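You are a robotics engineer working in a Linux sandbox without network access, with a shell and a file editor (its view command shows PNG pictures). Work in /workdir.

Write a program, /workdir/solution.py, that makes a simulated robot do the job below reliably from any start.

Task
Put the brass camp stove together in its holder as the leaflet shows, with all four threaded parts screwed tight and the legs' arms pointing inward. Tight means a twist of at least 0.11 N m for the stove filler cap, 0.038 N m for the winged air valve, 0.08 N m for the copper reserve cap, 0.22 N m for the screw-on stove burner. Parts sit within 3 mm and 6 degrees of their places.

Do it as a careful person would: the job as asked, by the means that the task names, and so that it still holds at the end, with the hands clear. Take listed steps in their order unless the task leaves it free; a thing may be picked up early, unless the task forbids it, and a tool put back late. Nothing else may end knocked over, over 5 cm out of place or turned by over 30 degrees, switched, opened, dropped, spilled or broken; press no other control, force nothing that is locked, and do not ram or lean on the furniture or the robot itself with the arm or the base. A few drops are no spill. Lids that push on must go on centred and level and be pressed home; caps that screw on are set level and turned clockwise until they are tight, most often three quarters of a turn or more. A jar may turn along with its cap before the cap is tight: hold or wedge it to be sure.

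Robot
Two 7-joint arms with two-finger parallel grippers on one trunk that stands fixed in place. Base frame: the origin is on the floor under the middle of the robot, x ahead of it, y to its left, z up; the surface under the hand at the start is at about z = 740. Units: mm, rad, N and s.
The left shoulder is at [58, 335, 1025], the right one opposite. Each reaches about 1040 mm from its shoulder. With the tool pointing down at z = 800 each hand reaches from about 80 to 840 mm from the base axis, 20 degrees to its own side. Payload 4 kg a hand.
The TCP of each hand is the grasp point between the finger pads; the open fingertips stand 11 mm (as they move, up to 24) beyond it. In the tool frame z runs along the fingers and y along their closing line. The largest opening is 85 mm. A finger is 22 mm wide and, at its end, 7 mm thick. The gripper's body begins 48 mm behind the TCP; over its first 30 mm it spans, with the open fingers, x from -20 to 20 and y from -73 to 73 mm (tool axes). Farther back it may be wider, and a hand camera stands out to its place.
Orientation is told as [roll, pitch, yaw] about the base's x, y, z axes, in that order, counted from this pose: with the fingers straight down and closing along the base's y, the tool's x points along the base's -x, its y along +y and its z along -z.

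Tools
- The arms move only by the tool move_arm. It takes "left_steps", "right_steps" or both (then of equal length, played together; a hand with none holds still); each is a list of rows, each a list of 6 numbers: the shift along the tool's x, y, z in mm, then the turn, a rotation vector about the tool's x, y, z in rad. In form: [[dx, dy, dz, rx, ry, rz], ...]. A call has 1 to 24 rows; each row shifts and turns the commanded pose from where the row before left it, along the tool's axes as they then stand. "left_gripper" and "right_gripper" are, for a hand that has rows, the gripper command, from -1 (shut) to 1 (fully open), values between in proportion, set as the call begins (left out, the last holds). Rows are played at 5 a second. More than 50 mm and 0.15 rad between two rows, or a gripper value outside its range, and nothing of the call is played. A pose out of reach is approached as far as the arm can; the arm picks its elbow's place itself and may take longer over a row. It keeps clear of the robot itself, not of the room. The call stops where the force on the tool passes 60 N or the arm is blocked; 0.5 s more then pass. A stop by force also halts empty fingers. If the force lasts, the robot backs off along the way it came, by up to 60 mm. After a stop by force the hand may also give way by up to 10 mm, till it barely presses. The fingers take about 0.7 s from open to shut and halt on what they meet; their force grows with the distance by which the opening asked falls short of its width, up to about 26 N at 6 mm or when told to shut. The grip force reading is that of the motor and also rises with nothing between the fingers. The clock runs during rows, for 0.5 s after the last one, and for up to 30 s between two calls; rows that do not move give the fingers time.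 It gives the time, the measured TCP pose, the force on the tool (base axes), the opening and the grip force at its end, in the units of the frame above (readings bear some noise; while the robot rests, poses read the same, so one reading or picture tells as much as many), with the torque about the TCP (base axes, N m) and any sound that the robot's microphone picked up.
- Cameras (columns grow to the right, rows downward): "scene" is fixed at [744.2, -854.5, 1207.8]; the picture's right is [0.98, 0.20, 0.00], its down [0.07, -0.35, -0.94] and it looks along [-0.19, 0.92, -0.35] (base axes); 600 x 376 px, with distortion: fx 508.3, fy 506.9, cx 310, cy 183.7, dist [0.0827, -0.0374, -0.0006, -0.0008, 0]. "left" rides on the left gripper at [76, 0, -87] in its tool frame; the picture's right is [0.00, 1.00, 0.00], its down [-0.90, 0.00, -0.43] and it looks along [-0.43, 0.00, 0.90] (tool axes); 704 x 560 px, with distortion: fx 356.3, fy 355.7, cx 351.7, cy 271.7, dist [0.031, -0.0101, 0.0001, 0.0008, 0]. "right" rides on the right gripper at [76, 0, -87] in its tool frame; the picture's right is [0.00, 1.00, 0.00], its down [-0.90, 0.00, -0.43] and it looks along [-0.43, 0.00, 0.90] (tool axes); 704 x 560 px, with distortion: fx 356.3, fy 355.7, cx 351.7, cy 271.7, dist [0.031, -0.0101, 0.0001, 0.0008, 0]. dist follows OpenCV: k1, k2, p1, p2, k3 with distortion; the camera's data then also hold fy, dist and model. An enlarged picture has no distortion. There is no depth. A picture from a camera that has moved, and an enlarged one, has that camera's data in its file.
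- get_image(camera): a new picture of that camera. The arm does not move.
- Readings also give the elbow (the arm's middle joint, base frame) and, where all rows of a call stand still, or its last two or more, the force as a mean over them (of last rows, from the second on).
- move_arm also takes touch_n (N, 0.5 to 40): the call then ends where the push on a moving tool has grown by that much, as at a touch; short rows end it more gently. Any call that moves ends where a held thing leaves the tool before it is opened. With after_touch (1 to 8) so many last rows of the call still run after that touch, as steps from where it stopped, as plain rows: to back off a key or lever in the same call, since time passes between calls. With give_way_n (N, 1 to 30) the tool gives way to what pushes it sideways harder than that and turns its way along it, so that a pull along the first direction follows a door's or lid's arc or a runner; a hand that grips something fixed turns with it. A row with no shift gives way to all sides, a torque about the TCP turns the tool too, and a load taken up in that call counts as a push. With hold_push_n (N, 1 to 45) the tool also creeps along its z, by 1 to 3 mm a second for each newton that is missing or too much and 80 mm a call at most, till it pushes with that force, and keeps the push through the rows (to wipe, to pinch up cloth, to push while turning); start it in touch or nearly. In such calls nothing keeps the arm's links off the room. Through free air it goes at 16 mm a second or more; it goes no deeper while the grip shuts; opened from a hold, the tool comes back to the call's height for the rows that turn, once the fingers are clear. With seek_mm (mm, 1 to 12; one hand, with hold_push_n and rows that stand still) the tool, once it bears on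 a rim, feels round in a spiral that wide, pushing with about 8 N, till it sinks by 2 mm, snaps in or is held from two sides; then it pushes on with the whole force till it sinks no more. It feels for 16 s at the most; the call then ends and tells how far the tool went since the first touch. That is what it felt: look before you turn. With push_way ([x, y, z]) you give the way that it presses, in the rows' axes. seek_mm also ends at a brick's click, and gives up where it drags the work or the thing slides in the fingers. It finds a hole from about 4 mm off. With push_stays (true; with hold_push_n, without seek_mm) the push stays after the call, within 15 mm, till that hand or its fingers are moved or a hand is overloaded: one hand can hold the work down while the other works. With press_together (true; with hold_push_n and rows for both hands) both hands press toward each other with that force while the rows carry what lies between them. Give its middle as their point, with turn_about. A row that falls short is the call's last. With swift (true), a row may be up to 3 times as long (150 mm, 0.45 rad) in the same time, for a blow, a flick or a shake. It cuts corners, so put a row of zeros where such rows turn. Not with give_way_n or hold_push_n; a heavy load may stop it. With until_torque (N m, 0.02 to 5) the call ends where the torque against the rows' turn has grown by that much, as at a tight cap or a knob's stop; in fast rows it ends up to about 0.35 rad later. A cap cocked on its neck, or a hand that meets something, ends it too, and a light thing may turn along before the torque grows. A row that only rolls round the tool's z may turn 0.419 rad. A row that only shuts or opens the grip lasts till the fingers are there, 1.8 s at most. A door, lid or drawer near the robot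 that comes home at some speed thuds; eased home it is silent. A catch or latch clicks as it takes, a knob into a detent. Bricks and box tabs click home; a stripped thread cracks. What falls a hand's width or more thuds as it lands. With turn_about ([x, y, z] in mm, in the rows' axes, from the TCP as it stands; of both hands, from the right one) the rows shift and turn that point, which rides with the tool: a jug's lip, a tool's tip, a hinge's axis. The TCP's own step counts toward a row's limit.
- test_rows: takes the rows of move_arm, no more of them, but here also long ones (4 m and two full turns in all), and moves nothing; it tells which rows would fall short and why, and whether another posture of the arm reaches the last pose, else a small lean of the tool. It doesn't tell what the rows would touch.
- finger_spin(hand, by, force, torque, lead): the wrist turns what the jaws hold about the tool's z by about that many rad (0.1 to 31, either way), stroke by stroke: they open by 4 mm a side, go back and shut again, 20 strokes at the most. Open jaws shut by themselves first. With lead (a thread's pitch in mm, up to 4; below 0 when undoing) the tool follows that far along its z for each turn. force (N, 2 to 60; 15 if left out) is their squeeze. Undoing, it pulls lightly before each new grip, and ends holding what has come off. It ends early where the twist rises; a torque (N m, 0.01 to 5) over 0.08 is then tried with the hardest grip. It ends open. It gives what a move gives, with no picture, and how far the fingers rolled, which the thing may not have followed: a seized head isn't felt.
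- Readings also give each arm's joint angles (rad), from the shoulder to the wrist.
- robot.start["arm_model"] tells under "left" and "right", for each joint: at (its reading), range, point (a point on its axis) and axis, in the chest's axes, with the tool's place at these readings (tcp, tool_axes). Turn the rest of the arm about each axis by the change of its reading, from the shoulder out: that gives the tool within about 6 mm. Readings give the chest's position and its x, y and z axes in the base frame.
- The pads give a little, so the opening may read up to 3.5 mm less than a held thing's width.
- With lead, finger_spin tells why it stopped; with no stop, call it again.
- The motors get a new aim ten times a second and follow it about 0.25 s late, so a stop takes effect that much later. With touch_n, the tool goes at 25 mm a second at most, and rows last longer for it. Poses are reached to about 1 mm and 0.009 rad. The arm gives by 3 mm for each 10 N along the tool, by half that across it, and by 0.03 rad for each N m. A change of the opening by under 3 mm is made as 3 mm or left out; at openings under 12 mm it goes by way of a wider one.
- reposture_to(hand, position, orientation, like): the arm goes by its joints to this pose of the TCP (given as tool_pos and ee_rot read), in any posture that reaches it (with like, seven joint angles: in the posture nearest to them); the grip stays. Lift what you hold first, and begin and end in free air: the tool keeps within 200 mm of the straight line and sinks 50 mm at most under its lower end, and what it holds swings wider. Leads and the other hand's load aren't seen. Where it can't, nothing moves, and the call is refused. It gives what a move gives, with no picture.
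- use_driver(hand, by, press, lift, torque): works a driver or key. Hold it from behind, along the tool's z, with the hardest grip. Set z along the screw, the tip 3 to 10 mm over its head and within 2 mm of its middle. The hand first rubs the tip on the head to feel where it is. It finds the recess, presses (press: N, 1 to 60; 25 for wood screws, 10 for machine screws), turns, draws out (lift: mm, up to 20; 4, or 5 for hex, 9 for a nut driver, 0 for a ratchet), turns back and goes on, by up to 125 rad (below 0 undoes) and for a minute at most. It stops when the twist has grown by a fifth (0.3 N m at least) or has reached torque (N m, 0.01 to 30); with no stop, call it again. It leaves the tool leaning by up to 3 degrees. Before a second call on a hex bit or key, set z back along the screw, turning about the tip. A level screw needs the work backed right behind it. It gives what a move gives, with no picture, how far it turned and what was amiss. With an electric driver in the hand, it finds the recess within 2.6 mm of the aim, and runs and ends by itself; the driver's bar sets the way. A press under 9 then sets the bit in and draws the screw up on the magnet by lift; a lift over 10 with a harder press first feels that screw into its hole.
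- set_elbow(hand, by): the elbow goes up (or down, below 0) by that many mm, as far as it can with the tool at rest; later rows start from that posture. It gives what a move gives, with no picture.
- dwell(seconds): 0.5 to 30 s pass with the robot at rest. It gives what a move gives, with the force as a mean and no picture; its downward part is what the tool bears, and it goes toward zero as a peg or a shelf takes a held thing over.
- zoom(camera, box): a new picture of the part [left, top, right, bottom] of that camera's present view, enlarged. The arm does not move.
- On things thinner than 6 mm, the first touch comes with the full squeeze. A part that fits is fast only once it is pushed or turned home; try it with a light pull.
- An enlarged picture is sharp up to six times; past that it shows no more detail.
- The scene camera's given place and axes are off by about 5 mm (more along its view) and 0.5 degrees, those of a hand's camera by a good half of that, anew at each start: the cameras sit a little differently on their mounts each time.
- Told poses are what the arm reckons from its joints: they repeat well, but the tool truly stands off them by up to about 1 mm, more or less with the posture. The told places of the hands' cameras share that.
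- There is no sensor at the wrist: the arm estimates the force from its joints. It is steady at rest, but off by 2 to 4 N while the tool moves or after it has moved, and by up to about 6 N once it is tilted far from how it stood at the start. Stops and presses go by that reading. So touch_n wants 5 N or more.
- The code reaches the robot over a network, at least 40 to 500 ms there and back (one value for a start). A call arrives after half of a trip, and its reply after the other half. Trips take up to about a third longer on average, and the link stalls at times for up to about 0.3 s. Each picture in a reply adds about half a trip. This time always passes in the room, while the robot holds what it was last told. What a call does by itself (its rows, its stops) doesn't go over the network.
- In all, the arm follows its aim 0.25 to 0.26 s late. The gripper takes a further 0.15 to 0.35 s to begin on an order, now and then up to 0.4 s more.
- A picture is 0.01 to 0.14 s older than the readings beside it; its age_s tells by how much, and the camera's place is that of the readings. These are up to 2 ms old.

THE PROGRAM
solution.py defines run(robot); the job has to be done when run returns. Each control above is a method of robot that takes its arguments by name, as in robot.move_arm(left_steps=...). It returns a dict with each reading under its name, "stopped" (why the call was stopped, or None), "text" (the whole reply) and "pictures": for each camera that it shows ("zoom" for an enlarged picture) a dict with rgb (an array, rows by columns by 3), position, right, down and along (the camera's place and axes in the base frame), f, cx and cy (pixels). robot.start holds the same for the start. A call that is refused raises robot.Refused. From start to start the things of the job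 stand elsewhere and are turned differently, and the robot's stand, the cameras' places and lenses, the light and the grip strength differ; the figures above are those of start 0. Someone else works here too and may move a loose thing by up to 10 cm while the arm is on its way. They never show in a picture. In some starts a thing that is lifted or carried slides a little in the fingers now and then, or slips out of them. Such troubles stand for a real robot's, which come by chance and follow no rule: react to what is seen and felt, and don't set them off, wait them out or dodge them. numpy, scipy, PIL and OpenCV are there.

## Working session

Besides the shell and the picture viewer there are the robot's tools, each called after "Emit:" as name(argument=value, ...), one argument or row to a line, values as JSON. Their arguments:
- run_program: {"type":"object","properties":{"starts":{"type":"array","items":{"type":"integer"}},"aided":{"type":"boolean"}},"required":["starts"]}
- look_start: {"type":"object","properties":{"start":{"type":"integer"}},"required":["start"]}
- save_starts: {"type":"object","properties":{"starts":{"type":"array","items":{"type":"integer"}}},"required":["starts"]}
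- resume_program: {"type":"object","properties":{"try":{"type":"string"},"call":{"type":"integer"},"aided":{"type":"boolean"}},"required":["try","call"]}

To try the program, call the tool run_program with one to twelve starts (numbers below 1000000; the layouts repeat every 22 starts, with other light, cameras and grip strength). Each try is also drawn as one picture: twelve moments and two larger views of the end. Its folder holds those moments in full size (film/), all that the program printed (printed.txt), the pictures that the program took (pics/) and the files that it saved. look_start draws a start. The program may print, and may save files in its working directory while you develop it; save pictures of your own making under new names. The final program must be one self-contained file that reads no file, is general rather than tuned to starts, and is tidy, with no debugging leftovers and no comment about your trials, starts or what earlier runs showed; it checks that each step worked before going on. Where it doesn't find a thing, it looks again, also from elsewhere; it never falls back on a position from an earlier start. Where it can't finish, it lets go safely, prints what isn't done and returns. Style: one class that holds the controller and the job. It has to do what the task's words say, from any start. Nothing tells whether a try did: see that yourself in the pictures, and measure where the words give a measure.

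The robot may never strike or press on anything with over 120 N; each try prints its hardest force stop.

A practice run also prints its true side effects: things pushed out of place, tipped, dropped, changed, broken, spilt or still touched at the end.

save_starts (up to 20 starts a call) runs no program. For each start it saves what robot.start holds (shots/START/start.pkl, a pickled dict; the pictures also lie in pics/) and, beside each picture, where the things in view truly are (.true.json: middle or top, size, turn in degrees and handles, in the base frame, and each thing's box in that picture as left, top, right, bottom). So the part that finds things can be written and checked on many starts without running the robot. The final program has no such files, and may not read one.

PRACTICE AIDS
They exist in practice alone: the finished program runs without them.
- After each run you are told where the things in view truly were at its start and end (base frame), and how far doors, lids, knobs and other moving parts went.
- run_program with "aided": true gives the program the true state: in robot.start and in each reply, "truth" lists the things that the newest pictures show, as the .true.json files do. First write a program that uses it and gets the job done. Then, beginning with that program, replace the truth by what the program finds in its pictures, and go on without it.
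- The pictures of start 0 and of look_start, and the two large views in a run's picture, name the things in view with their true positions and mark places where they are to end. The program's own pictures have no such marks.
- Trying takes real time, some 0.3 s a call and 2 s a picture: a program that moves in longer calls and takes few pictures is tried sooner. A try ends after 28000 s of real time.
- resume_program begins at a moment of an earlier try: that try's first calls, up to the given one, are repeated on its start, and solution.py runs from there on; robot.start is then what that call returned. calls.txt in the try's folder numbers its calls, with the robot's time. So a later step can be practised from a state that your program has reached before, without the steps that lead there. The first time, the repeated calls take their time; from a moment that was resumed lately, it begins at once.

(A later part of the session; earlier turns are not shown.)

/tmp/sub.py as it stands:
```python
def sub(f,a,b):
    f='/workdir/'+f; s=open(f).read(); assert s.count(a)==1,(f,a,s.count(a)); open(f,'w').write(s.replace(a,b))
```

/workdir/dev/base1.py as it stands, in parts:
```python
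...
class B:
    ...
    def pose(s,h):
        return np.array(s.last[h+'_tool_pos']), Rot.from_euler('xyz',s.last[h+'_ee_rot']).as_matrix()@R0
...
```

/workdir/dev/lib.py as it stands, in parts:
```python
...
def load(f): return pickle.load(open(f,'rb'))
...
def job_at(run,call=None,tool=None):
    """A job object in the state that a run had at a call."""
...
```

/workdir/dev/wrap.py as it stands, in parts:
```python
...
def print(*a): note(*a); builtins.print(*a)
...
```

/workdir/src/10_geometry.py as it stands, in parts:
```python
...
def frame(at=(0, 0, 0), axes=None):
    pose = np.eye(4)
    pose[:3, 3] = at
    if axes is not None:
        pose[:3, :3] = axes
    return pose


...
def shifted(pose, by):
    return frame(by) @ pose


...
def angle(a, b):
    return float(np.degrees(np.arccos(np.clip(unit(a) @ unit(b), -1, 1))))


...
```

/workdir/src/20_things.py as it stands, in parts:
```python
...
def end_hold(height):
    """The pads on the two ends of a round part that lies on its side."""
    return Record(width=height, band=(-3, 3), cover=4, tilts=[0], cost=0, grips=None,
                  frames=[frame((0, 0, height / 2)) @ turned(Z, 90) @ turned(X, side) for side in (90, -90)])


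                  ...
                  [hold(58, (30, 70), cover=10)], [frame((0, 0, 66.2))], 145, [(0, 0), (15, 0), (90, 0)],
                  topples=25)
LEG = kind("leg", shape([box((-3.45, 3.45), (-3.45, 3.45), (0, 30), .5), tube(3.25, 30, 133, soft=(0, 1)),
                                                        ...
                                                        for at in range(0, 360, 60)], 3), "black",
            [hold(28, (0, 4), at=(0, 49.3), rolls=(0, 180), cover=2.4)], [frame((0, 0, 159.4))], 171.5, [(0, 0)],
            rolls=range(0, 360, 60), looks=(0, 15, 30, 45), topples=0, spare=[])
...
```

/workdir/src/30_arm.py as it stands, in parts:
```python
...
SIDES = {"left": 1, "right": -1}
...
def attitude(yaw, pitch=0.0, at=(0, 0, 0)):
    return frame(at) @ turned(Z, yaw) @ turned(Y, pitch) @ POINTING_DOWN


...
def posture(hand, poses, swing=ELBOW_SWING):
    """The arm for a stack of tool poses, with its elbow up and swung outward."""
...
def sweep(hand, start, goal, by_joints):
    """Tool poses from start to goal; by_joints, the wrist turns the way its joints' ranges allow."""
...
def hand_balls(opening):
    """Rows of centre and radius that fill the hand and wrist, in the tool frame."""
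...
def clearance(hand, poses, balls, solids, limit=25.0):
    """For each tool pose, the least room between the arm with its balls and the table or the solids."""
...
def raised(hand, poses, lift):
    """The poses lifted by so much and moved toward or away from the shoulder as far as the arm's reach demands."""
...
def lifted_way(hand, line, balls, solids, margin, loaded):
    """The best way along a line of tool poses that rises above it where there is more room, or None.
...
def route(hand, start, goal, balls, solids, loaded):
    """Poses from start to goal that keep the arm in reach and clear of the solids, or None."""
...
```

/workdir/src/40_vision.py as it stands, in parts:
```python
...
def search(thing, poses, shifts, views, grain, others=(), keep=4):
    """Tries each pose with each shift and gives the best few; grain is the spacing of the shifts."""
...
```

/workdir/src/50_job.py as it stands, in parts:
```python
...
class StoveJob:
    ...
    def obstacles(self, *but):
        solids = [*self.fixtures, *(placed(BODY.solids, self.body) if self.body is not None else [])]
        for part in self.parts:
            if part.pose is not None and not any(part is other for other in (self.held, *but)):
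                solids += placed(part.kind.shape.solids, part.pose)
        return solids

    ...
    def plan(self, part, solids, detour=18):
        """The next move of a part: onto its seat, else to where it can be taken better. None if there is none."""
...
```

```bash
cd /workdir; cat src/30_arm.py; grep -h -B4 -A2 "NO ROUTE" runs/025_*/log.txt | cut -c1-150 | head -40; grep -c UNWIND runs/025_*/log.txt | tr '\n' ' '
```

```text
# ---------------------------------------------------------------- the arms and hands

SIDES = {"left": 1, "right": -1}
CAMERAS = (*SIDES, "scene")
UPPER_ARM, FOREARM, WRIST_TO_TCP = 420.8, 314.3, 309.5
POINTING_DOWN = frame(axes=np.diag([-1.0, 1, -1]))
CAMERA = frame((76, 0, -87), np.array([[0, -.9026, -.4305], [1, 0, 0], [0, -.4305, .9026]]))
FULL_OPENING = 85.3
ELBOW_SWING = .3
PAD_LENGTH = 37.5


def shoulder(hand):
    return np.array([60, 330 * SIDES[hand], 1024.7])


def attitude(yaw, pitch=0.0, at=(0, 0, 0)):
    return frame(at) @ turned(Z, yaw) @ turned(Y, pitch) @ POINTING_DOWN


def fingertip(opening):
    """How far the fingertips stand beyond the TCP; the fingers swing on links."""
    return -32.6 + np.sqrt(57.15 ** 2 - (opening / 2 - 5.1) ** 2)


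def zyz(axes):
    return (np.arctan2(axes[..., 1, 2], axes[..., 0, 2]), np.arccos(np.clip(axes[..., 2, 2], -1, 1)),
            np.arctan2(axes[..., 2, 1], -axes[..., 2, 0]))


def posture(hand, poses, swing=ELBOW_SWING):
    """The arm for a stack of tool poses, with its elbow up and swung outward."""
    side, root = SIDES[hand], shoulder(hand)
    wrist = poses[:, :3, 3] - WRIST_TO_TCP * poses[:, :3, 2]
    span = np.linalg.norm(wrist - root, axis=1, keepdims=True)
    out = unit(wrist - root)
    up = unit(Z - out * out[:, 2:])
    up = up * np.cos(swing) + np.cross(up, out) * side * np.sin(swing)
    bend = np.clip((UPPER_ARM ** 2 + span ** 2 - FOREARM ** 2) / (2 * UPPER_ARM * span), -1, 1)
    upper = bend * out + np.sqrt(1 - bend ** 2) * up
    elbow = root + UPPER_ARM * upper
    lower, hinge = unit(wrist - elbow), np.cross(up, out)
    forearm = np.stack([np.cross(hinge, lower), hinge, lower], -1)
    a1, a2, a3 = zyz(np.stack([np.cross(hinge, upper), hinge, upper], -1))
    a4 = np.arccos(np.clip((upper * lower).sum(1), -1, 1))
    a5, a6, a7 = zyz(forearm.transpose(0, 2, 1) @ poses[:, :3, :3] * [-1, -1, 1])
    span = span[:, 0]
    forward = (upper * unit(out * [1, 1, 0])).sum(1)
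    slack = np.min([(731 - span) / 100, (span - 270) / 100, 2.9 - abs(a5), a6 - .2, 1.97 - a6, 2.92 - abs(a7),
                    4 * (forward - .12), (wrist[:, 0] - 150) / 100, (wrist[:, 1] * side + 220) / 100], axis=0)
    return Record(joints=np.c_[-side * a1, a2, side * a3, a4, side * a5, a6, side * a7], slack=slack, wrist=wrist,
                  span_room=(731 - span) / 100, elbow=elbow, forearm=forearm, wrist_angles=np.c_[a5, a6, a7])


def sweep(hand, start, goal, by_joints):
    """Tool poses from start to goal; by_joints, the wrist turns the way its joints' ranges allow."""
    ends = posture(hand, np.array([start, goal]))
    turn = np.linalg.norm(np.diff(ends.wrist_angles, axis=0)) if by_joints else turn_size(start, goal)
    poses = between(start, goal, int(max(gap_between(start, goal) / 12, turn / .068)) + 1)
    if by_joints:
        wrists = np.zeros_like(poses)
        wrists[:, :3, 3] = np.linspace(*ends.wrist, len(poses))
        bends = Rotation.from_euler("ZYZ", np.linspace(*ends.wrist_angles, len(poses))).as_matrix()
        poses[:, :3, :3] = posture(hand, wrists).forearm @ bends * [-1, -1, 1]
    return poses


def hand_solids(opening):
    """What of the hand can hide things from a camera, in the tool frame."""
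    half, tip = opening / 2, fingertip(opening)
    solids = [box((-16, 16), (-40, 40), (-100, -51)), tube(45, -330, -100)]
    for side in (1, -1):
        links = [(half + 1, tip - 37), (6, -81), (62, -90), (half + 33, tip - 46), (half + 14, tip - 37)]
        solids += [box((-11.4, 11.4), (side * (half + .3), side * (half + 7.5)), (tip - PAD_LENGTH, tip + .6)),
                   box((-8, 8), (side * (half + 6), side * (half + 14)), (tip - PAD_LENGTH, tip - 5)),
                   prism(links, -20, 20, pose=frame(axes=np.c_[side * Y, Z, side * X]))]
    return solids


def hand_balls(opening):
    """Rows of centre and radius that fill the hand and wrist, in the tool frame."""
    half, tip = opening / 2, fingertip(opening)

    def grid(xs, ys, zs, radius):
        return [(x, y, z, radius) for x in xs for y in ys for z in zs]

    balls = grid([0], [0], range(-135, -330, -30), 50) + grid([0], (-20, 0, 20), (-75, -100), 25)
    balls += grid((55, 82), [0], [-102], 25) + grid([-42], (-10, 10), (-92, -110), 22)
    balls += grid([60], (-34, -12, 12, 34), [-153], 27)
    for side in (1, -1):
        balls += grid(np.linspace(-11, 11, 5), side * (half + np.array([0, 7])), tip - np.array([0, 4, 9, 15]), 0)
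        balls += grid((-7.5, 0, 7.5), [side * (half + 3.5)], tip - np.arange(19, 38, 5), 3.5)
        balls += grid((-4, 4), [side * (half + 9.5)], tip - np.arange(10, 38, 6), 4)
        for a, b in (((half + 9, tip - 45), (13, -81)), ((half + 25, tip - 50), (60, -82))):
            balls += [(x, side * y, z, 10) for x in (-11, 0, 11) for y, z in np.linspace(a, b, 5)]
    return np.array(balls)


def clearance(hand, poses, balls, solids, limit=25.0):
    """For each tool pose, the least room between the arm with its balls and the table or the solids."""
    arm = posture(hand, poses)
    forearm = arm.wrist[:, None] + np.linspace(.12, 1, 8)[:, None] * (arm.elbow - arm.wrist)[:, None]
    centres = np.concatenate([balls[:, :3] @ poses[:, :3, :3].transpose(0, 2, 1) + poses[:, None, :3, 3], forearm], 1)
    radii = np.r_[balls[:, 3], np.linspace(60, 95, 8)]
    room = np.minimum((centres[..., 2] - radii).min(1, initial=1e4) - TABLE, limit)
    groups = np.arange(0, len(radii), 12)
    low = np.minimum.reduceat(centres - radii[:, None], groups, 1)
    high = np.maximum.reduceat(centres + radii[:, None], groups, 1)
    for s in solids:
        middle = apply(s.pose, Z * sum(s.z) / 2)
        extent = np.abs(s.pose[:3, 2]) * (s.z[1] - s.z[0]) / 2 + s.radius * np.linalg.norm(s.pose[:3, :2], axis=1)
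        apart = np.maximum(low - (middle + extent), middle - extent - high).max(2)
        pose, group = np.nonzero(apart < room[:, None])
        if len(pose):
            ball = np.minimum(groups[group, None] + np.arange(12), len(radii) - 1)
            np.minimum.at(room, pose, (distance([s], centres[pose[:, None], ball]) - radii[ball]).min(1))
    return room


def load_balls(kind, in_hand):
    points = kind.shape.points[::max(1, len(kind.shape.points) // 120)]
    return np.c_[apply(in_hand, points), np.zeros(len(points))]


def parking(hand):
    return attitude(60 * SIDES[hand], 0, (420, 500 * SIDES[hand], 1060))


def raised(hand, poses, lift):
    """The poses lifted by so much and moved toward or away from the shoulder as far as the arm's reach demands."""
    out = poses[..., :3, 3] - WRIST_TO_TCP * poses[..., :3, 2] - shoulder(hand)
    level, height = np.linalg.norm(out[..., :2], axis=-1), out[..., 2] + lift
    nearest = 72 + np.sqrt(np.maximum(FOREARM ** 2 - (405 - height) ** 2, 0))
    farthest = np.sqrt(np.maximum(725 ** 2 - height ** 2, 0))
    poses = poses.copy()
    poses[..., :3, 3] += Z * lift + unit(out * [1, 1, 0]) * (np.clip(level, nearest, farthest) - level)[..., None]
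    return poses


def stride(a, b):
    """About how far the hand's parts move between poses."""
    return np.maximum(gap_between(a, b), 175 * turn_size(a, b))


def lifted_way(hand, line, balls, solids, margin, loaded):
    """The best way along a line of tool poses that rises above it where there is more room, or None.

    A load is carried low and slowly, so that it comes to no harm if it slips.
    """
    lifts = np.arange(0, max(1100 - line[:, 2, 3].min(), 30), 12)
    poses = np.concatenate([raised(hand, line, lift) for lift in lifts])
    index = np.arange(len(poses)).reshape(len(lifts), -1)
    here, there = index[0, [0, -1]]
    poses[[here, there]] = line[[0, -1]]
    arm, room = posture(hand, poses), clearance(hand, poses, balls, solids, 60)
    needed = np.minimum(*(room[end] - .5 + margin / 90 * stride(poses, poses[end]) for end in (here, there)))
    good = (room > np.minimum(needed, margin)) & (arm.slack > min(0, arm.slack[[here, there]].min() - .05))
    toll = 1 + ((22 if loaded else 35) / np.maximum(room, 3)) ** 3 + loaded * (poses[:, 2, 3] - TABLE) / 100
    a, b = np.hstack([(one.ravel(), other.ravel()) for one, other in (
        (index[:, :-1], index[:, 1:]), (index[:-1], index[1:]),
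        (index[:-1, :-1], index[1:, 1:]), (index[1:, :-1], index[:-1, 1:]))])
    joined = good[a] & good[b] & (abs(arm.wrist_angles[a] - arm.wrist_angles[b]).max(1) < .25)
    a, b = a[joined], b[joined]
    graph = sparse.csr_matrix(((stride(poses[a], poses[b]) + .1) * (toll[a] + toll[b]), (a, b)), (len(poses),) * 2)
    onward = csgraph.dijkstra(graph, False, there, return_predecessors=True)[1]
    way = [poses[here]]
    while here != there:
        if onward[here] < 0:
            return None
        ahead = poses[onward[here]]
        if gap_between(way[-1], ahead) > np.clip(.8 * room[here], 17.5, 25 if loaded else 48) \
                or turn_size(way[-1], ahead) > .145:
            way.append(poses[here])
        here = onward[here]
    return [*way[1:], poses[there]]


def route(hand, start, goal, balls, solids, loaded):
    """Poses from start to goal that keep the arm in reach and clear of the solids, or None."""
    if clearance(hand, goal[None], balls, solids)[0] < 0:
        return None
    back = frame((0, 0, -70))
    middle = (start + goal)[:3, 3] / 2
    detours = [[], [start @ back, goal @ back]]
    detours += [[start @ back, attitude(yaw, 0, at), goal @ back]
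                for at in (middle, (520, 80 * SIDES[hand], middle[2])) for yaw in (0, 90, 270, 180)]
    for margin, detour, by_joints in itertools.product((14, 6), detours, (False, True)):
        stops = [start, *detour, goal]
        line = np.concatenate([sweep(hand, a, b, by_joints) for a, b in zip(stops, stops[1:])])
        if abs(np.diff(posture(hand, line).wrist_angles, axis=0)).max() < 1:
            way = lifted_way(hand, line, balls, solids, margin, loaded)
            if way:
                return way
    return None


def effort(hand, poses, start):
    """About how many seconds it takes to get to each pose."""
    winding = abs(posture(hand, poses).wrist_angles - posture(hand, start[None]).wrist_angles).max(1)
    return np.max([gap_between(start, poses) / 150, turn_size(start, poses) / .5, winding / .5], axis=0)


def standpoints(hand, point, backs, balls, solids, lowest):
    """Free tool poses that point at the point from these distances."""
    leans = [np.eye(4)] + [turned(Z, at) @ turned(Y, tilt) @ turned(Z, -at)
                           for tilt in (20, 40) for at in range(0, 360, 45)]
    poses = np.array([frame(point) @ lean @ attitude(yaw) @ frame((0, 0, -back))
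                      for lean in leans for yaw in range(0, 360, 30) for back in backs])
    poses = poses[(posture(hand, poses).slack > .15) & (poses[:, 2, 3] > lowest)]
    return poses[clearance(hand, poses, balls, solids) > 20]


def pick_standpoints(hand, poses, start, points, solids, count, twist=0.0, axis=Z):
    """Some poses near each other that show the points from different sides, none of them square to the axis.

    With twist, the poses are also differently turned.
    """
    if not len(poses):
        return []
    eyes = (poses @ CAMERA)[:, :3, 3]
    sights = unit(eyes - points.mean(0))
    rays = np.repeat(eyes, len(points), 0)
    covered = hidden(solids, np.tile(points, (len(eyes), 1)), rays).reshape(len(eyes), -1).mean(1)
    cost = 30 * covered + 25 * np.maximum(.72 - sights[:, 2], 0) + np.linalg.norm(eyes - points.mean(0), axis=1) / 60
    cost += 25 * np.maximum(.5 - abs(sights @ axis), 0)
    sights = np.c_[sights, twist * poses[:, :3, 0]]
    apart, chosen = np.full(len(poses), .85 + twist), []
    for _ in range(count):
        best = np.argmin(cost + effort(hand, poses, chosen[-1] if chosen else start) - 16 * apart)
        chosen.append(poses[best])
        apart = np.minimum(apart, np.linalg.norm(sights - sights[best], axis=1))
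    return chosen
 358   751  let go at [ 129.9 -115.9   12.7]
 360   754 == air valve real 1357
 366   761  found r [ 574.7 -116.1  762.4] tilt 113.8 moved 1 [2, 0.71, 0.78, 0.79]
 366   761  plan r [ 564.1 -123.   756.8] 8 cost 82 w 25 gap 6 lean 54/52 tip [-0.  -1.8  4.4] 8s
NO ROUTE right [521.4 -77.1 839. ] [ 528.3 -155.   803. ] [24.5 25. ] False
Setback with the air valve: there is no clear way.
 366   761  RECOVER 24.8 0.1
--
 359   720  plan r [585.  -77.  745.7] 15 cost 79 w 25 gap 6 lean 39/60 tip [-0.   0.4  6.3] 21s
 368   747  reach: part moved [0.7 0.4 0.4] err [-0.  -0.5  0.2]
 369   750    touch=5 [ 697.7 -255.2  765.9] F [-1.9  1.1  1.4] Mz 0.29 gap 37.6 r8 the force on the tool ch
 372   754  picked 24.8
NO ROUTE right [ 697.6 -255.3  798.7] [570.  -89.6 791.9] [25.  21.5] True
Setback with the air valve: there is no clear way.
 372   754  RECOVER 24.8 40.1
runs/025_start11/log.txt:0 runs/025_start15/log.txt:0 runs/025_start16/log.txt:1 runs/025_start17/log.txt:0 runs/025_start18/log.txt:0 runs/025_start19/log.txt:0 runs/025_start25/log.txt:0 runs/025_start26/log.txt:1 runs/025_start28/log.txt:1 runs/025_start35/log.txt:1 runs/025_start36/log.txt:0 runs/025_start7/log.txt:0 
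```

```bash
cd /workdir; export OMP_NUM_THREADS=1 OPENBLAS_NUM_THREADS=1; grep -h -B2 -A1 UNWIND runs/025_*/log.txt | cut -c1-150; ls /tmp/fail*; cat /tmp/e6.py; cat > /tmp/r1.py <<'E'
exec(open('/workdir/dev/lib.py').read())
for run,call in (('025_start19',366),('025_start7',359)):
    job=job_at(run,call); L=[l for l in load(f'/workdir/runs/{run}/log.pkl') if l['call']<=call][-1]
    p=job.parts[2]; print(job.call_no,p.pose[:3,3],angle(p.pose[:3,2],Z))
    S=load(f'/workdir/runs/{run}/states.pkl'); nxt=min(c for c in S if c>=call+(run[-1]=='7')); aim=S[nxt]['aim']
    tool=L['tool'] if run[-1]=='9' else [l for l in load(f'/workdir/runs/{run}/log.pkl') if l['call']<=369][-1]['tool']@frame((0,0,45))
    if run[-1]=='7': tool=shifted(tool,Z*32)
    a=posture('right',np.array([tool,aim])); print(tool[:3,3],aim[:3,3],'\n',a.slack,a.wrist_angles,a.wrist,sep='\n')
    balls=hand_balls(25); o=job.obstacles(p)
    pickle.dump(('right',tool,aim,balls,[vars(s) for s in o],run[-1]=='7'),open(f'/tmp/fail_{run[9:]}.pkl','wb'))
    print(route('right',tool,aim,balls,o,False) is None)
E
python /tmp/r1.py
```

```text
 776  1421  found r [290.3 138.  752.4] tilt 2.7 moved 1 [2, 0.71, 0.77, 0.89]
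 776  1421  plan l seat 0 cost 23 w 6 gap 6 lean 3/0 tip [ -0.  -0. 100.] 7s
 778  1434 UNWIND None [-0.051, 0.227, 0.494, 1.569, 3.037, -1.377, -0.497]
 788  1458  reach: part moved [-0.2  0.1 -0.1] err [ 0.3 -0.1 -0. ]
--
 588   971  found r [484.8 146.6 753. ] tilt 0.2 moved 0 [2, 0.61, 0.66, 0.87]
 588   971  plan r seat 0 cost 29 w 48 gap 6 lean 5/5 tip [-5.5 -0.   1.7] 2s
 588   971 UNWIND None [1.401, 0.396, 0.649, 2.244, 0.923, -0.22, -0.276]
 599   996  reach: part moved [-0.1  0.3  0.6] err [ 1.1 -0.2  0.4]
--
large paper [820.6 291.7] -35 0.37
  44    83 cal right [601.   92.8 748.5] [-0.9  0.9 -1.5] [-0.  0. -0.] [0.64, 0.74, 0.73, 0.72]
  47    95 UNWIND None [0.623, 1.114, 2.114, 1.714, -1.096, 2.047, -3.06]
  61   130 cal left [601.   92.4 748.2] [ 0.1  3.  -2.5] [0.  0.1 0. ] [0.74, 0.69, 0.78, 0.64]
--
 484  1010  let go at [  57.4 -170.    -5.2]
 486  1013 == air valve real 1729
 486  1013 UNWIND None [0.127, 1.255, 0.459, 1.253, 2.026, -1.778, -0.365]
 494  1037  found r [ 485.1 -103.   740.8] tilt 0.8 moved 3 [2, 0.59, 0.66, 0.76]
/tmp/fail0.pkl
exec(open('/workdir/dev/lib.py').read()); np.set_printoptions(precision=2)
for f in sorted(glob.glob('/tmp/fail*'))[:int(sys.argv[1])]:
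    h,a,b,B,S,l=load(f); S=[Record(**s) for s in S]; E=np.array([a,b]); A=posture(h,E)
    print(f[5:-4],h[0],l,a[:3,3].round(),b[:3,3].round(),round(angle(-a[:3,2],Z)),round(angle(-b[:3,2],Z)),clearance(h,E,B,S),A.slack,A.wrist_angles.ravel())
366 [ 574.7  -116.13  762.33] 113.825972955404
[521.35 -77.07 839.  ]
[ 528.31 -155.02  802.96]


[0.77 0.1 ]
[[-1.1   1.2   0.58]
 [ 2.73  0.91  2.72]]
[[ 382.32   63.18 1077.31]
 [ 336.75 -315.43  985.62]]
True
352 [ 701.69 -275.8   751.6 ] 115.06936915556855
[ 696.66 -254.63  797.71]
[ 697.83 -255.    792.07]


[0.57 0.57]
[[-0.98  1.4  -0.97]
 [-0.98  1.4  -0.96]]
[[ 656.55  -63.93 1038.16]
 [ 657.31  -63.67 1031.95]]
False
```

```bash
cd /workdir; export OMP_NUM_THREADS=1 OPENBLAS_NUM_THREADS=1; cat > /tmp/r2.py <<'E'
exec(open('/workdir/dev/lib.py').read())
job=job_at('025_start7',359); p=job.parts[2]; job._tool=[l for l in load('/workdir/runs/025_start7/log.pkl') if l['call']<=359][-1]['tool']
m=job.plan(p,job.obstacles(p)); p.in_hand=np.linalg.inv(m.end)@m.place; job.held=p; job._open=24.8
pickle.dump(('right',shifted(m.tool,Z*32),shifted(m.end,Z*28),job.balls(),[vars(s) for s in job.obstacles()],True),open('/tmp/fail_start7.pkl','wb'))
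for f in ('/tmp/fail_start19.pkl','/tmp/fail_start7.pkl','/tmp/fail0.pkl'):
    hand,start,goal,balls,S,loaded=load(f); S=[Record(**s) for s in S]
    A=posture(hand,np.array([start,goal])); print(f,start[:3,3],goal[:3,3],A.wrist_angles.ravel(),A.slack,clearance(hand,np.array([start,goal]),balls,S))
    back = frame((0, 0, -70)); middle = (start + goal)[:3, 3] / 2
    detours = [[], [start @ back, goal @ back]]+[[start @ back, attitude(yaw, 0, at), goal @ back] for at in (middle, (520, 80 * SIDES[hand], middle[2])) for yaw in (0, 90, 270, 180)]
    for i,d in enumerate(detours[:6]):
      for bj in (False,True):
        stops=[start,*d,goal]; line=np.concatenate([sweep(hand,a,b,bj) for a,b in zip(stops,stops[1:])])
        jump=abs(np.diff(posture(hand,line).wrist_angles,axis=0)).max()
        if jump<1:
            lifts=np.arange(0,max(1100-line[:,2,3].min(),30),12); P=np.array([raised(hand,line,l) for l in lifts]); Q=P.reshape(-1,4,4)
            sl=posture(hand,Q).slack.reshape(len(lifts),-1); rm=clearance(hand,Q,balls,S,60).reshape(len(lifts),-1); ok=(sl>0)&(rm>6)
            print(i,bj,len(line),f'jump {jump:.2f}','blocked cols',np.flatnonzero(~ok.any(0)).tolist()[:12],lifted_way(hand,line,balls,S,6,loaded) is not None)
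            if i==0 and bj:
                for r in range(len(lifts))[::-2]: print('   ',''.join('.' if o else 's' if s<=0 else '#' for o,s in zip(ok[r],sl[r])))
E
python /tmp/r2.py
```

```text
Traceback (most recent call last):
  File "/tmp/r2.py", line 6, in <module>
    hand,start,goal,balls,S,loaded=load(f); S=[Record(**s) for s in S]
                                   ~~~~^^^
  File "<string>", line 4, in load
FileNotFoundError: [Errno 2] No such file or directory: '/tmp/fail_start19.pkl'
```

```bash
cd /workdir; export OMP_NUM_THREADS=1 OPENBLAS_NUM_THREADS=1; ls /tmp/fail*; sed -i "s#/tmp/fail_start19.pkl#/tmp/fail_19.pkl#" /tmp/r2.py; python /tmp/r2.py 2>&1 | cut -c1-170
```

```text
/tmp/fail0.pkl
/tmp/fail_19.pkl
/tmp/fail_7.pkl
/tmp/fail_start7.pkl
/tmp/fail_19.pkl [521.35 -77.07 839.  ] [ 528.31 -155.02  802.96] [-1.1   1.2   0.58  2.73  0.91  2.72] [0.77 0.1 ] [24.47 25.  ]
0 True 66 jump 0.14 blocked cols [17, 18, 19, 20, 21, 22, 23, 24, 25, 26, 27, 28] False
    .....sssssssssssssssssssssssssssssssssssss.ssssssss...............
    ......sssssssssssssssssssssssssssssssssss...ssssssss..............
    .......ssssssssssssssssssssssssssssssssss....ssssssss.............
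    ........ssssssssssssssssssssssssssssssss.....ssssssssss...........
    .........sssssssssssssssssssssssssssssss......sssssssssss.........
    ..........sssssssssssssssssssssssssssss........sssssssssssss....ss
    ...........ssssssssssssssssssssssssssss.........ssssssssssssssssss
    ............sssssssssssssssssssssssssss..........sssssssssssssssss
    .............sssssssssssssssssssssssss............ssssssssssssssss
    ..............ssssssssssssssssssssssss..............ssssssss......
    ...............sssssssssssssssssssssss............................
    ................sssssssssssssssssssss.............................
    .................ssssssssssssssssssss.............................
1 True 78 jump 0.16 blocked cols [23, 24, 25, 26, 27, 28, 29, 30, 31, 32, 33, 34] False
2 True 149 jump 0.07 blocked cols [] False
3 True 90 jump 0.15 blocked cols [] False
4 True 108 jump 0.09 blocked cols [] False
5 True 81 jump 0.12 blocked cols [] False
/tmp/fail_start7.pkl [ 697.46 -254.83  799.05] [566.1  -82.88 791.88] [-0.98  1.43 -1.   -2.88  1.28  2.87] [0.54 0.02] [25. 25.]
0 False 33 jump 0.33 blocked cols [] True
0 True 65 jump 0.07 blocked cols [] True
    .................................................................
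    .................................................................
    .................................................................
    .................................................................
    .................................................................
    .................................................................
    .................................................................
    .................................................................
    .................................................................
    .................................................................
    .................................................................
    .................................................................
    ...................################################..............
1 False 47 jump 0.33 blocked cols [] True
1 True 80 jump 0.07 blocked cols [] True
2 True 133 jump 0.07 blocked cols [] True
3 True 103 jump 0.14 blocked cols [] True
4 True 98 jump 0.08 blocked cols [] True
5 False 61 jump 0.35 blocked cols [] True
5 True 94 jump 0.11 blocked cols [] True
/tmp/fail0.pkl [588.28  20.71 908.52] [ 619.19 -118.19  944.82] [-0.29  1.37 -0.18 -0.29  1.36 -1.3 ] [0.6  0.61] [2.45 4.15]
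0 False 15 jump 0.08 blocked cols [] False
0 True 18 jump 0.07 blocked cols [] False
    .........sssssssss
    ..................
    ..................
    ..................
    ....#########.....
    ....##########....
    ##############....
    ##############....
1 False 29 jump 0.08 blocked cols [] False
1 True 32 jump 0.07 blocked cols [] False
2 False 69 jump 0.07 blocked cols [] False
2 True 68 jump 0.07 blocked cols [] False
3 True 105 jump 0.07 blocked cols [] False
4 False 36 jump 0.07 blocked cols [] False
4 True 37 jump 0.07 blocked cols [] False
5 False 57 jump 0.07 blocked cols [] False
5 True 59 jump 0.07 blocked cols [] False
```

```bash
cd /workdir; export OMP_NUM_THREADS=1 OPENBLAS_NUM_THREADS=1; cat /tmp/sub.py; cat > /tmp/p1.py <<'E'
exec(open('/tmp/sub.py').read())
sub('src/30_arm.py','def lifted_way(hand, line, balls, solids, margin, loaded):','def lifted_way(hand, line, balls, solids, margin, strain, loaded):')
sub('src/30_arm.py','''    A load is carried low and slowly, so that it comes to no harm if it slips.''','''    It keeps the margin to the solids and uses up so much strain of the arm's reserve in reach.
    A load is carried low and slowly, so that it comes to no harm if it slips.''')
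sub('src/30_arm.py','(arm.slack > min(0, arm.slack[[here, there]].min() - .05))','(arm.slack + strain > min(0, arm.slack[[here, there]].min() - .05))')
sub('src/30_arm.py','for margin, detour, by_joints in itertools.product((14, 6), detours, (False, True)):','for care, detour, by_joints in itertools.product(((14, 0), (6, .06), (3, .15)), detours, (False, True)):')
sub('src/30_arm.py','lifted_way(hand, line, balls, solids, margin, loaded)\n            if','lifted_way(hand, line, balls, solids, *care, loaded)\n            if')
sub('src/20_things.py','''                  topples=25)''','''                  topples=25, spare=[end_hold(70)])''')
sub('src/20_things.py','cover=2.4)','cover=2.2)')
E
python /tmp/p1.py; cat > /tmp/r3.py <<'E'
exec(open('/workdir/dev/lib.py').read())
for f in ('/tmp/fail_19.pkl','/tmp/fail_start7.pkl','/tmp/fail0.pkl'):
    hand,start,goal,balls,S,loaded=load(f); S=[Record(**s) for s in S]; t=time.time(); w=route(hand,start,goal,balls,S,loaded)
    print(f,w and (len(w),posture(hand,np.array(w)).slack.min(),clearance(hand,np.array(w),balls,S).min()),time.time()-t)
d=load('/workdir/shots/0/start.pkl'); print([j['range'] for j in d['arm_model']['right']['joints']] if 'joints' in d['arm_model']['right'] else d['arm_model']['right'])
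E
python /tmp/r3.py | cut -c1-600
```

```text
def sub(f,a,b):
    f='/workdir/'+f; s=open(f).read(); assert s.count(a)==1,(f,a,s.count(a)); open(f,'w').write(s.replace(a,b))
/tmp/fail_19.pkl None 6.76818323135376
/tmp/fail_start7.pkl (18, np.float64(0.01538571669138511), np.float64(25.0)) 0.14400792121887207
/tmp/fail0.pkl (22, np.float64(0.2694317762327261), np.float64(2.4514816025227333)) 8.381054639816284
{'at': [0.14294, 0.38624, -0.55868, 1.41965, 0.20403, 1.39347, 2.4377], 'range': [[-3.05433, 3.05433], [-2.19911, 2.19911], [-3.05433, 3.05433], [0.03491, 2.53073], [-3.05433, 3.05433], [-2.04204, 2.04204], [-3.05433, 3.05433]], 'point': [[60.0, -330.0, -128.4], [60.8, -335.3, 0.0], [140.1, -330.3, 194.9], [214.7, -314.1, 391.0], [367.2, -176.4, 355.5], [446.5, -108.7, 336.9], [446.4, -108.6, 169.4]], 'axis': [[0.0, 0.0, 1.0], [-0.1425, 0.9898, 0.0], [-0.3729, -0.0537, -0.9263], [-0.6068, 0.7694, 0.1997], [-0.7501, -0.6374, 0.1764], [-0.6475, 0.7621, 0.0003], [0.0002, -0.0002, 1.0]], 'slides':
```

```bash
cd /workdir; export OMP_NUM_THREADS=1 OPENBLAS_NUM_THREADS=1; grep -h "tight?" runs/025_*/log.txt | awk '{print $4}' | sort | uniq -c; grep -h -B7 "tight? False" runs/025_*/log.txt | grep -v body | cut -c1-150 | head -50
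```

```text
     32 False
     81 True
 450   925 == air valve real 1625
 457   932  found r [637.4 -79.3 833.4] tilt 0.4 misfit [1.  2.8 0.4 0. ] [2, 0.59, 0.66, 0.95]
 465   944  reach: part moved [-0.1 -0.2  0. ] err [ 0.5  0.7 -0.1]
 491   990    until=0.24 [637.4 -80.  865.2] F [1.9 0.4 2. ] Mz -0.13 gap 24.8 
 496   998    until=0.24 [638.5 -80.6 865.1] F [ 2.5 -1.2  1.8] Mz -0.21 gap 24.8 
 497  1000    until=0.24 [638.4 -80.9 864.9] F [0.7 0.8 0.9] Mz -0.03 gap 24.8 r3 the torque grew by the a
 521  1024  tight? False [0.1, 0.16, 0.05, -0.08, -0.01, 0.03, 0.14, 0.03] 20 4.1
 526  1032    until=0.24 [638.4 -79.3 865.3] F [1.5 1.8 3.4] Mz -0.16 gap 24.8 
 527  1034    until=0.24 [639.4 -80.  864.8] F [-0.1  0.8  2. ] Mz 0.0 gap 24.8 r3 the torque grew by the a
 551  1059  tight? False [-0.02, -0.07, 0.02, 0.05, 0.08, -0.06, 0.02, -0.16] 20 4.1
--
 144   281  let go at [ -0.6 -44.5  71. ]
 146   284 == filler cap real 776
 153   289  found l [533.4  94.5 821.2] tilt 0.9 misfit [0.4 3.9 0.9 0. ] [2, 0.75, 0.82, 0.96]
 162   301  reach: part moved [ 0.5 -0.2  0.2] err [ 0.2 -0.2 -0.6]
 196   374    until=0.24 [533.6  94.2 843.1] F [-1.9  2.2  2.1] Mz 0.05 gap 25.2 
 201   383    until=0.24 [533.7  93.2 841.5] F [-1.  -0.4 -0.8] Mz -0.05 gap 25.2 r2 the torque grew by the a
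 205   387  tight? False [0.17, 0.19, 0.12, 0.04] 4 25.6
 206   390    until=0.24 [534.6  93.9 841.8] F [0.3 1.1 0.4] Mz -0.06 gap 25.2 r9 the torque grew by the a
 210   394  tight? True [0.2, 0.11, -0.03, 0.04] 4 25.6
 211   397    until=0.24 [534.8  94.3 841.4] F [-0.4  1.7  0.3] Mz 0.15 gap 24.8 
 216   406    until=0.24 [533.6  94.9 841.8] F [-1.2  1.1  1.2] Mz -0.09 gap 25.2 r3 the torque grew by the a
 220   410  tight? False [0.19, 0.07, 0.12, 0.06] 4 25.6
 221   417    until=0.24 [534.1  95.3 843.2] F [0.3 1.8 0.5] Mz -0.06 gap 25.2 
 222   418    until=0.24 [533.6  94.2 842.8] F [-0.2  0.2  0.6] Mz -0.12 gap 25.2 r3 the torque grew by the a
 226   421  tight? False [0.1, 0.1, 0.15, -0.05] 4 25.2
--
 281   489  found l [554.9 169.6 819.4] tilt 0.5 misfit [0.2 4.1 0.5 0. ] [2, 0.72, 0.78, 0.77]
 289   499  reach: part moved [-0.   0.1  0.1] err [-0.1  0.1  0.7]
 328   583    until=0.24 [555.  169.8 841.8] F [-0.6  0.9  1. ] Mz -0.14 gap 22.3 r3 the torque grew by the a
 332   587  tight? True [0.25, 0.17, 0.14, 0.07] 4 22.8
 333   589    until=0.24 [554.8 170.3 842. ] F [-2.8  3.6  0.8] Mz 0.17 gap 22.8 
 338   597    until=0.24 [554.1 170.4 840.1] F [-1.5  2.7  0.8] Mz -0.07 gap 22.8 r2 the torque grew by the a
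 342   602  tight? False [0.06, 0.07, 0.11, 0.05] 4 22.8
--
 613   999    touch=5 [566.3 126.7 889.2] F [ 0.9 -0.4  1.4] Mz 0.14 gap 37.9 r6 the force on the tool ch
 613   999  let go at [ 0.3 -0.2 88.3]
 615  1001 == burner real 1675
 622  1007  found l [566.3 126.6 837.1] tilt 0.1 misfit [0.3 7.  0.1 0. ] [2, 0.67, 0.73, 0.93]
 631  1019  reach: part moved [-0.4 -0.2  0.3] err [-0.3 -0.2 -0.6]
 687  1147    until=0.24 [566.2 126.8 883.2] F [1.1 1.2 0.4] Mz -0.38 gap 37.6 r2 the torque grew by the a
 691  1151  tight? False [0.24, 0.21, 0.21, 0.17] 4 37.9
--
 424   890 == air valve real 1533
 431   897  found r [533.2  26.3 833.9] tilt 1.4 misfit [0.3 2.7 1.4 0. ] [2, 0.58, 0.66, 0.95]
 440   912  reach: part moved [ 0.3 -0.7  0.2] err [-0.5  0.6 -0.9]
 465   956    until=0.24 [533.8  25.5 866.3] F [-1.3  0.1 -1. ] Mz -0.1 gap 24.8 
 466   958    until=0.24 [533.9  25.7 866.3] F [-2.3  1.8 -0.2] Mz -0.2 gap 24.8 
 471   967    until=0.24 [533.2  25.7 866.1] F [ 0.4 -1.3  0.6] Mz 0.07 gap 24.8 r4 the torque grew by the a
 495   995  tight? False [-0.11, -0.18, -0.14, -0.18, -0.19, -0.23, -0.22, -0.25] 20 4.0
```

```bash
cd /workdir; cat > dev/tight.py <<'E'
import re,glob,sys
for f in sorted(glob.glob(f'/workdir/runs/{sys.argv[1]}*/log.txt')):
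    out={}; 
    for l in open(f):
        m=re.search(r'== (.*) real',l)
        if m: part=m.group(1)[:4]
        m=re.search(r'tight\? (\w+) \[(.*)\] (\d+)',l)
        if m:
            v=[float(x) for x in m.group(2).split(',')]; out.setdefault(part,[]).append(f"{m.group(1)[0]}{max(v)*100:.0f}"+(f"@{m.group(3)}" if part=='air ' else ''))
        if 'misfit' in l and part in out: out[part].append('|%s'%re.search(r'misfit \[(.*?)\]',l).group(1).split()[1])
    print(f.split('/')[-2][4:],'  '.join(k+':'+' '.join(v) for k,v in out.items()))
E
python dev/tight.py 025
```

```text
start11 fill:T46 T32 |0.5  rese:T34 T39 |0.8  air :F16@20 F8@20 T45@11 |-0.3  burn:T70 T56 |0.1
start15 fill:T24 T51 |-0.4  rese:T40 T39 |0.4  air :T40@11 |-0.8  burn:T65 T73 |-0.4
start16 fill:T22 T23 |0.2  rese:T36 T28 |-0.1  air :T51@10 |-0.3  burn:T66 T86 |-0.4
start17 fill:T36 T21 |0.3  rese:T23 T25 |0.3  air :T47@26 |0.6  burn:T48 T53 |0.
start18 fill:F19 T20 F19 F15 T25 |-0.2  rese:T25 F11 T20 |0.9  air :T42@15 |-0.7  burn:F24 T52 T42 |-0.3
start19 fill:T32 T42 |-0.5  rese:T29 T37 |0.6  air :F-11@20 T36@10 |0.5  burn:T85 T66 |-0.2
start25 fill:T26 F19 T25 |-0.1  rese:F16 F10 F11 |0.6 F9 T21 |0.6  air :T45@24 |-0.4  burn:T38 T36 |-0.3
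start26 fill:T33 T35 |-0.3  rese:T35 T20 |0.3  air :T64@12 |-0.8  burn:T93 T75 |-0.5
start28 fill:T22 T35 |0.1  rese:T26 T30 |0.5  air :F6@20 T36@10 |-0.2  burn:T58 T56 |-0.3
start35 fill:F6 F14 F13 T20 T20 |-0.6  rese:F5 F5 F8 F13 F13 |0.6 F6 F10 F6 F-1 |0.6  air :F-11@20 T37@18 |-0.8  burn:T35 F25 T36 |-0.1
start36 fill:T53 T34 |-0.2  rese:T45 T43 |0.4  air :F19@20 T44@12 |-0.2  burn:T69 T68 |-0.3
start7 fill:T40 T55 |-0.4  rese:F9 T35 F15 T28 |-0.3  air :F0@20 T44@7 |-0.5  burn:T78 T70 |-0.5
```

```bash
cd /workdir; for r in runs/025_*; do awk '/== air valve/{f=1} /== spirit/{f=0} f' $r/log.txt | grep "tight?" | cut -c13-110; done; grep -n -m12 "move_arm" runs/025_start11/calls.txt | tail -2 | cut -c1-200
```

```text
tight? True [0.46] 1 25.2
tight? True [0.14, 0.28, 0.18, 0.32] 4 25.2
tight? True [0.06, 0.22, 0.34, 0.06] 4 22.9
tight? True [0.39] 1 22.6
tight? False [0.1, 0.16, 0.05, -0.08, -0.01, 0.03, 0.14, 0.03] 20 4.1
tight? False [-0.02, -0.07, 0.02, 0.05, 0.08, -0.06, 0.02, -0.16] 20 4.1
tight? True [-0.01, -0.04, 0.01, 0.1, 0.18, 0.03, -0.03, 0.45] 11 4.4
tight? True [0.17, 0.24, 0.21, 0.17] 4 25.2
tight? True [0.51] 1 25.2
tight? True [0.4] 1 22.4
tight? True [0.28, 0.39] 2 22.8
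tight? True [0.1, 0.1, 0.08, 0.12, 0.18, 0.2, 0.2, 0.4] 11 4.0
tight? True [0.19, 0.14, 0.19, 0.22] 4 25.6
tight? True [0.12, 0.11, 0.2, 0.23] 4 25.6
tight? True [0.22, 0.25, 0.36, 0.33] 4 22.9
tight? True [0.15, 0.28, 0.27, 0.17] 4 22.9
tight? True [0.0, -0.04, -0.01, -0.02, -0.02, -0.01, 0.01, 0.51] 10 4.3
tight? True [0.36, 0.31, 0.21, 0.21] 4 25.6
tight? True [0.21, 0.15, 0.18, 0.05] 4 25.6
tight? True [0.23, 0.09, 0.09, 0.16] 4 22.7
tight? True [0.25, 0.15, 0.01, 0.06] 4 22.7
tight? True [0.08, 0.11, 0.09, 0.02, -0.03, -0.02, 0.23, 0.47] 26 4.7
tight? False [0.17, 0.19, 0.12, 0.04] 4 25.6
tight? True [0.2, 0.11, -0.03, 0.04] 4 25.6
tight? False [0.19, 0.07, 0.12, 0.06] 4 25.6
tight? False [0.1, 0.1, 0.15, -0.05] 4 25.2
tight? True [0.21, 0.25, 0.15, 0.16] 4 25.6
tight? True [0.25, 0.17, 0.14, 0.07] 4 22.8
tight? False [0.06, 0.07, 0.11, 0.05] 4 22.8
tight? True [0.2, 0.17, 0.19, 0.18] 4 22.8
tight? True [-0.01, 0.08, 0.0, 0.1, 0.02, -0.06, 0.07, 0.42] 15 4.3
tight? True [0.14, 0.32, 0.28, 0.28] 4 25.6
tight? True [0.42] 1 25.2
tight? True [0.21, 0.1, 0.29, 0.25] 4 22.8
tight? True [0.04, 0.37, 0.26, 0.27] 4 22.8
tight? False [-0.11, -0.18, -0.14, -0.18, -0.19, -0.23, -0.22, -0.25] 20 4.0
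tight? True [0.01, 0.01, 0.08, 0.04, 0.06, 0.04, 0.09, 0.36] 10 4.0
tight? True [0.26, 0.13, 0.09, 0.07] 4 25.6
tight? False [0.19, 0.07, 0.02, 0.08] 4 25.3
tight? True [0.18, 0.25, -0.02, 0.05] 4 25.6
tight? False [0.16, 0.16, -0.04, 0.07] 4 22.7
tight? False [0.04, 0.1, 0.05, 0.03] 4 22.7
tight? False [-0.02, 0.04, 0.11, 0.06] 4 22.7
tight? False [0.05, 0.09, -0.03, -0.13] 4 22.7
tight? True [0.21, 0.17, 0.11, 0.09] 4 22.7
tight? True [-0.01, 0.11, 0.04, 0.03, 0.05, 0.22, 0.32, 0.45] 24 6.1
tight? True [0.03, 0.33, 0.3, 0.25] 4 25.6
tight? True [0.19, 0.27, 0.3, 0.35] 4 25.6
tight? True [-0.11, 0.26, 0.15, 0.35] 4 22.7
tight? True [-0.02, -0.11, 0.2, -0.06] 4 22.7
tight? True [-0.01, 0.04, 0.03, -0.03, 0.05, 0.01, 0.32, 0.64] 12 4.5
tight? True [0.18, 0.22, 0.2, 0.13] 4 25.6
tight? True [0.35, 0.26, 0.26, 0.19] 4 25.6
tight? True [0.04, 0.22, 0.26, 0.21] 4 22.9
tight? True [0.3, 0.27, 0.27, 0.28] 4 22.9
tight? False [-0.05, 0.06, 0.02, -0.12, 0.0, -0.09, 0.01, -0.01] 20 4.0
tight? True [-0.03, 0.08, 0.1, 0.1, 0.02, -0.03, 0.09, 0.36] 10 4.0
tight? False [0.06, 0.05, -0.08, -0.03] 4 25.2
tight? False [-0.08, 0.1, 0.04, 0.14] 4 24.9
tight? False [0.13, 0.03, 0.05, -0.02] 4 25.5
tight? True [0.18, 0.2, 0.03, -0.03] 4 25.5
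tight? True [0.07, 0.15, 0.2, 0.1] 4 25.2
tight? False [0.05, 0.02, 0.03, -0.16] 4 22.9
tight? False [-0.08, 0.05, 0.02, -0.03] 4 22.9
tight? False [0.05, 0.08, 0.03, -0.07] 4 22.9
tight? False [0.13, -0.01, 0.09, 0.09] 4 22.9
tight? False [0.03, 0.1, 0.13, -0.07] 4 22.9
tight? False [0.05, 0.06, -0.06, 0.01] 4 22.9
tight? False [0.1, 0.04, -0.01, -0.07] 4 22.9
tight? False [0.03, 0.03, 0.06, 0.06] 4 22.9
tight? False [-0.01, -0.01, -0.06, -0.01] 4 22.9
tight? False [-0.13, -0.11, -0.24, -0.14, -0.17, -0.11, -0.22, -0.27] 20 4.1
tight? True [-0.11, -0.18, -0.23, -0.1, -0.11, -0.15, 0.05, 0.37] 18 4.9
tight? True [0.38, 0.53] 2 25.2
tight? True [0.25, 0.3, 0.34, 0.33] 4 25.6
tight? True [0.45] 1 22.8
tight? True [0.28, 0.27, 0.43] 3 22.4
tight? False [0.07, 0.19, 0.12, 0.09, 0.05, 0.0, 0.08, 0.12] 20 4.0
tight? True [0.05, 0.08, 0.2, 0.23, 0.2, 0.16, 0.19, 0.44] 12 4.4
tight? True [0.4, 0.24, 0.29, 0.31] 4 25.6
tight? True [0.23, 0.55] 2 25.2
tight? False [0.09, 0.05, -0.1, 0.04] 4 22.4
tight? True [0.13, 0.22, 0.35, 0.31] 4 22.8
tight? False [0.02, 0.1, 0.08, 0.15] 4 22.8
tight? True [0.03, 0.1, 0.28, 0.09] 4 22.8
tight? False [-0.03, -0.1, -0.09, -0.14, -0.12, -0.11, 0.0, -0.02] 20 4.0
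tight? True [0.05, 0.01, 0.03, 0.01, -0.03, 0.02, 0.44] 7 4.4
33:33 65.7 s move_arm
36:36 71.2 s move_arm
```

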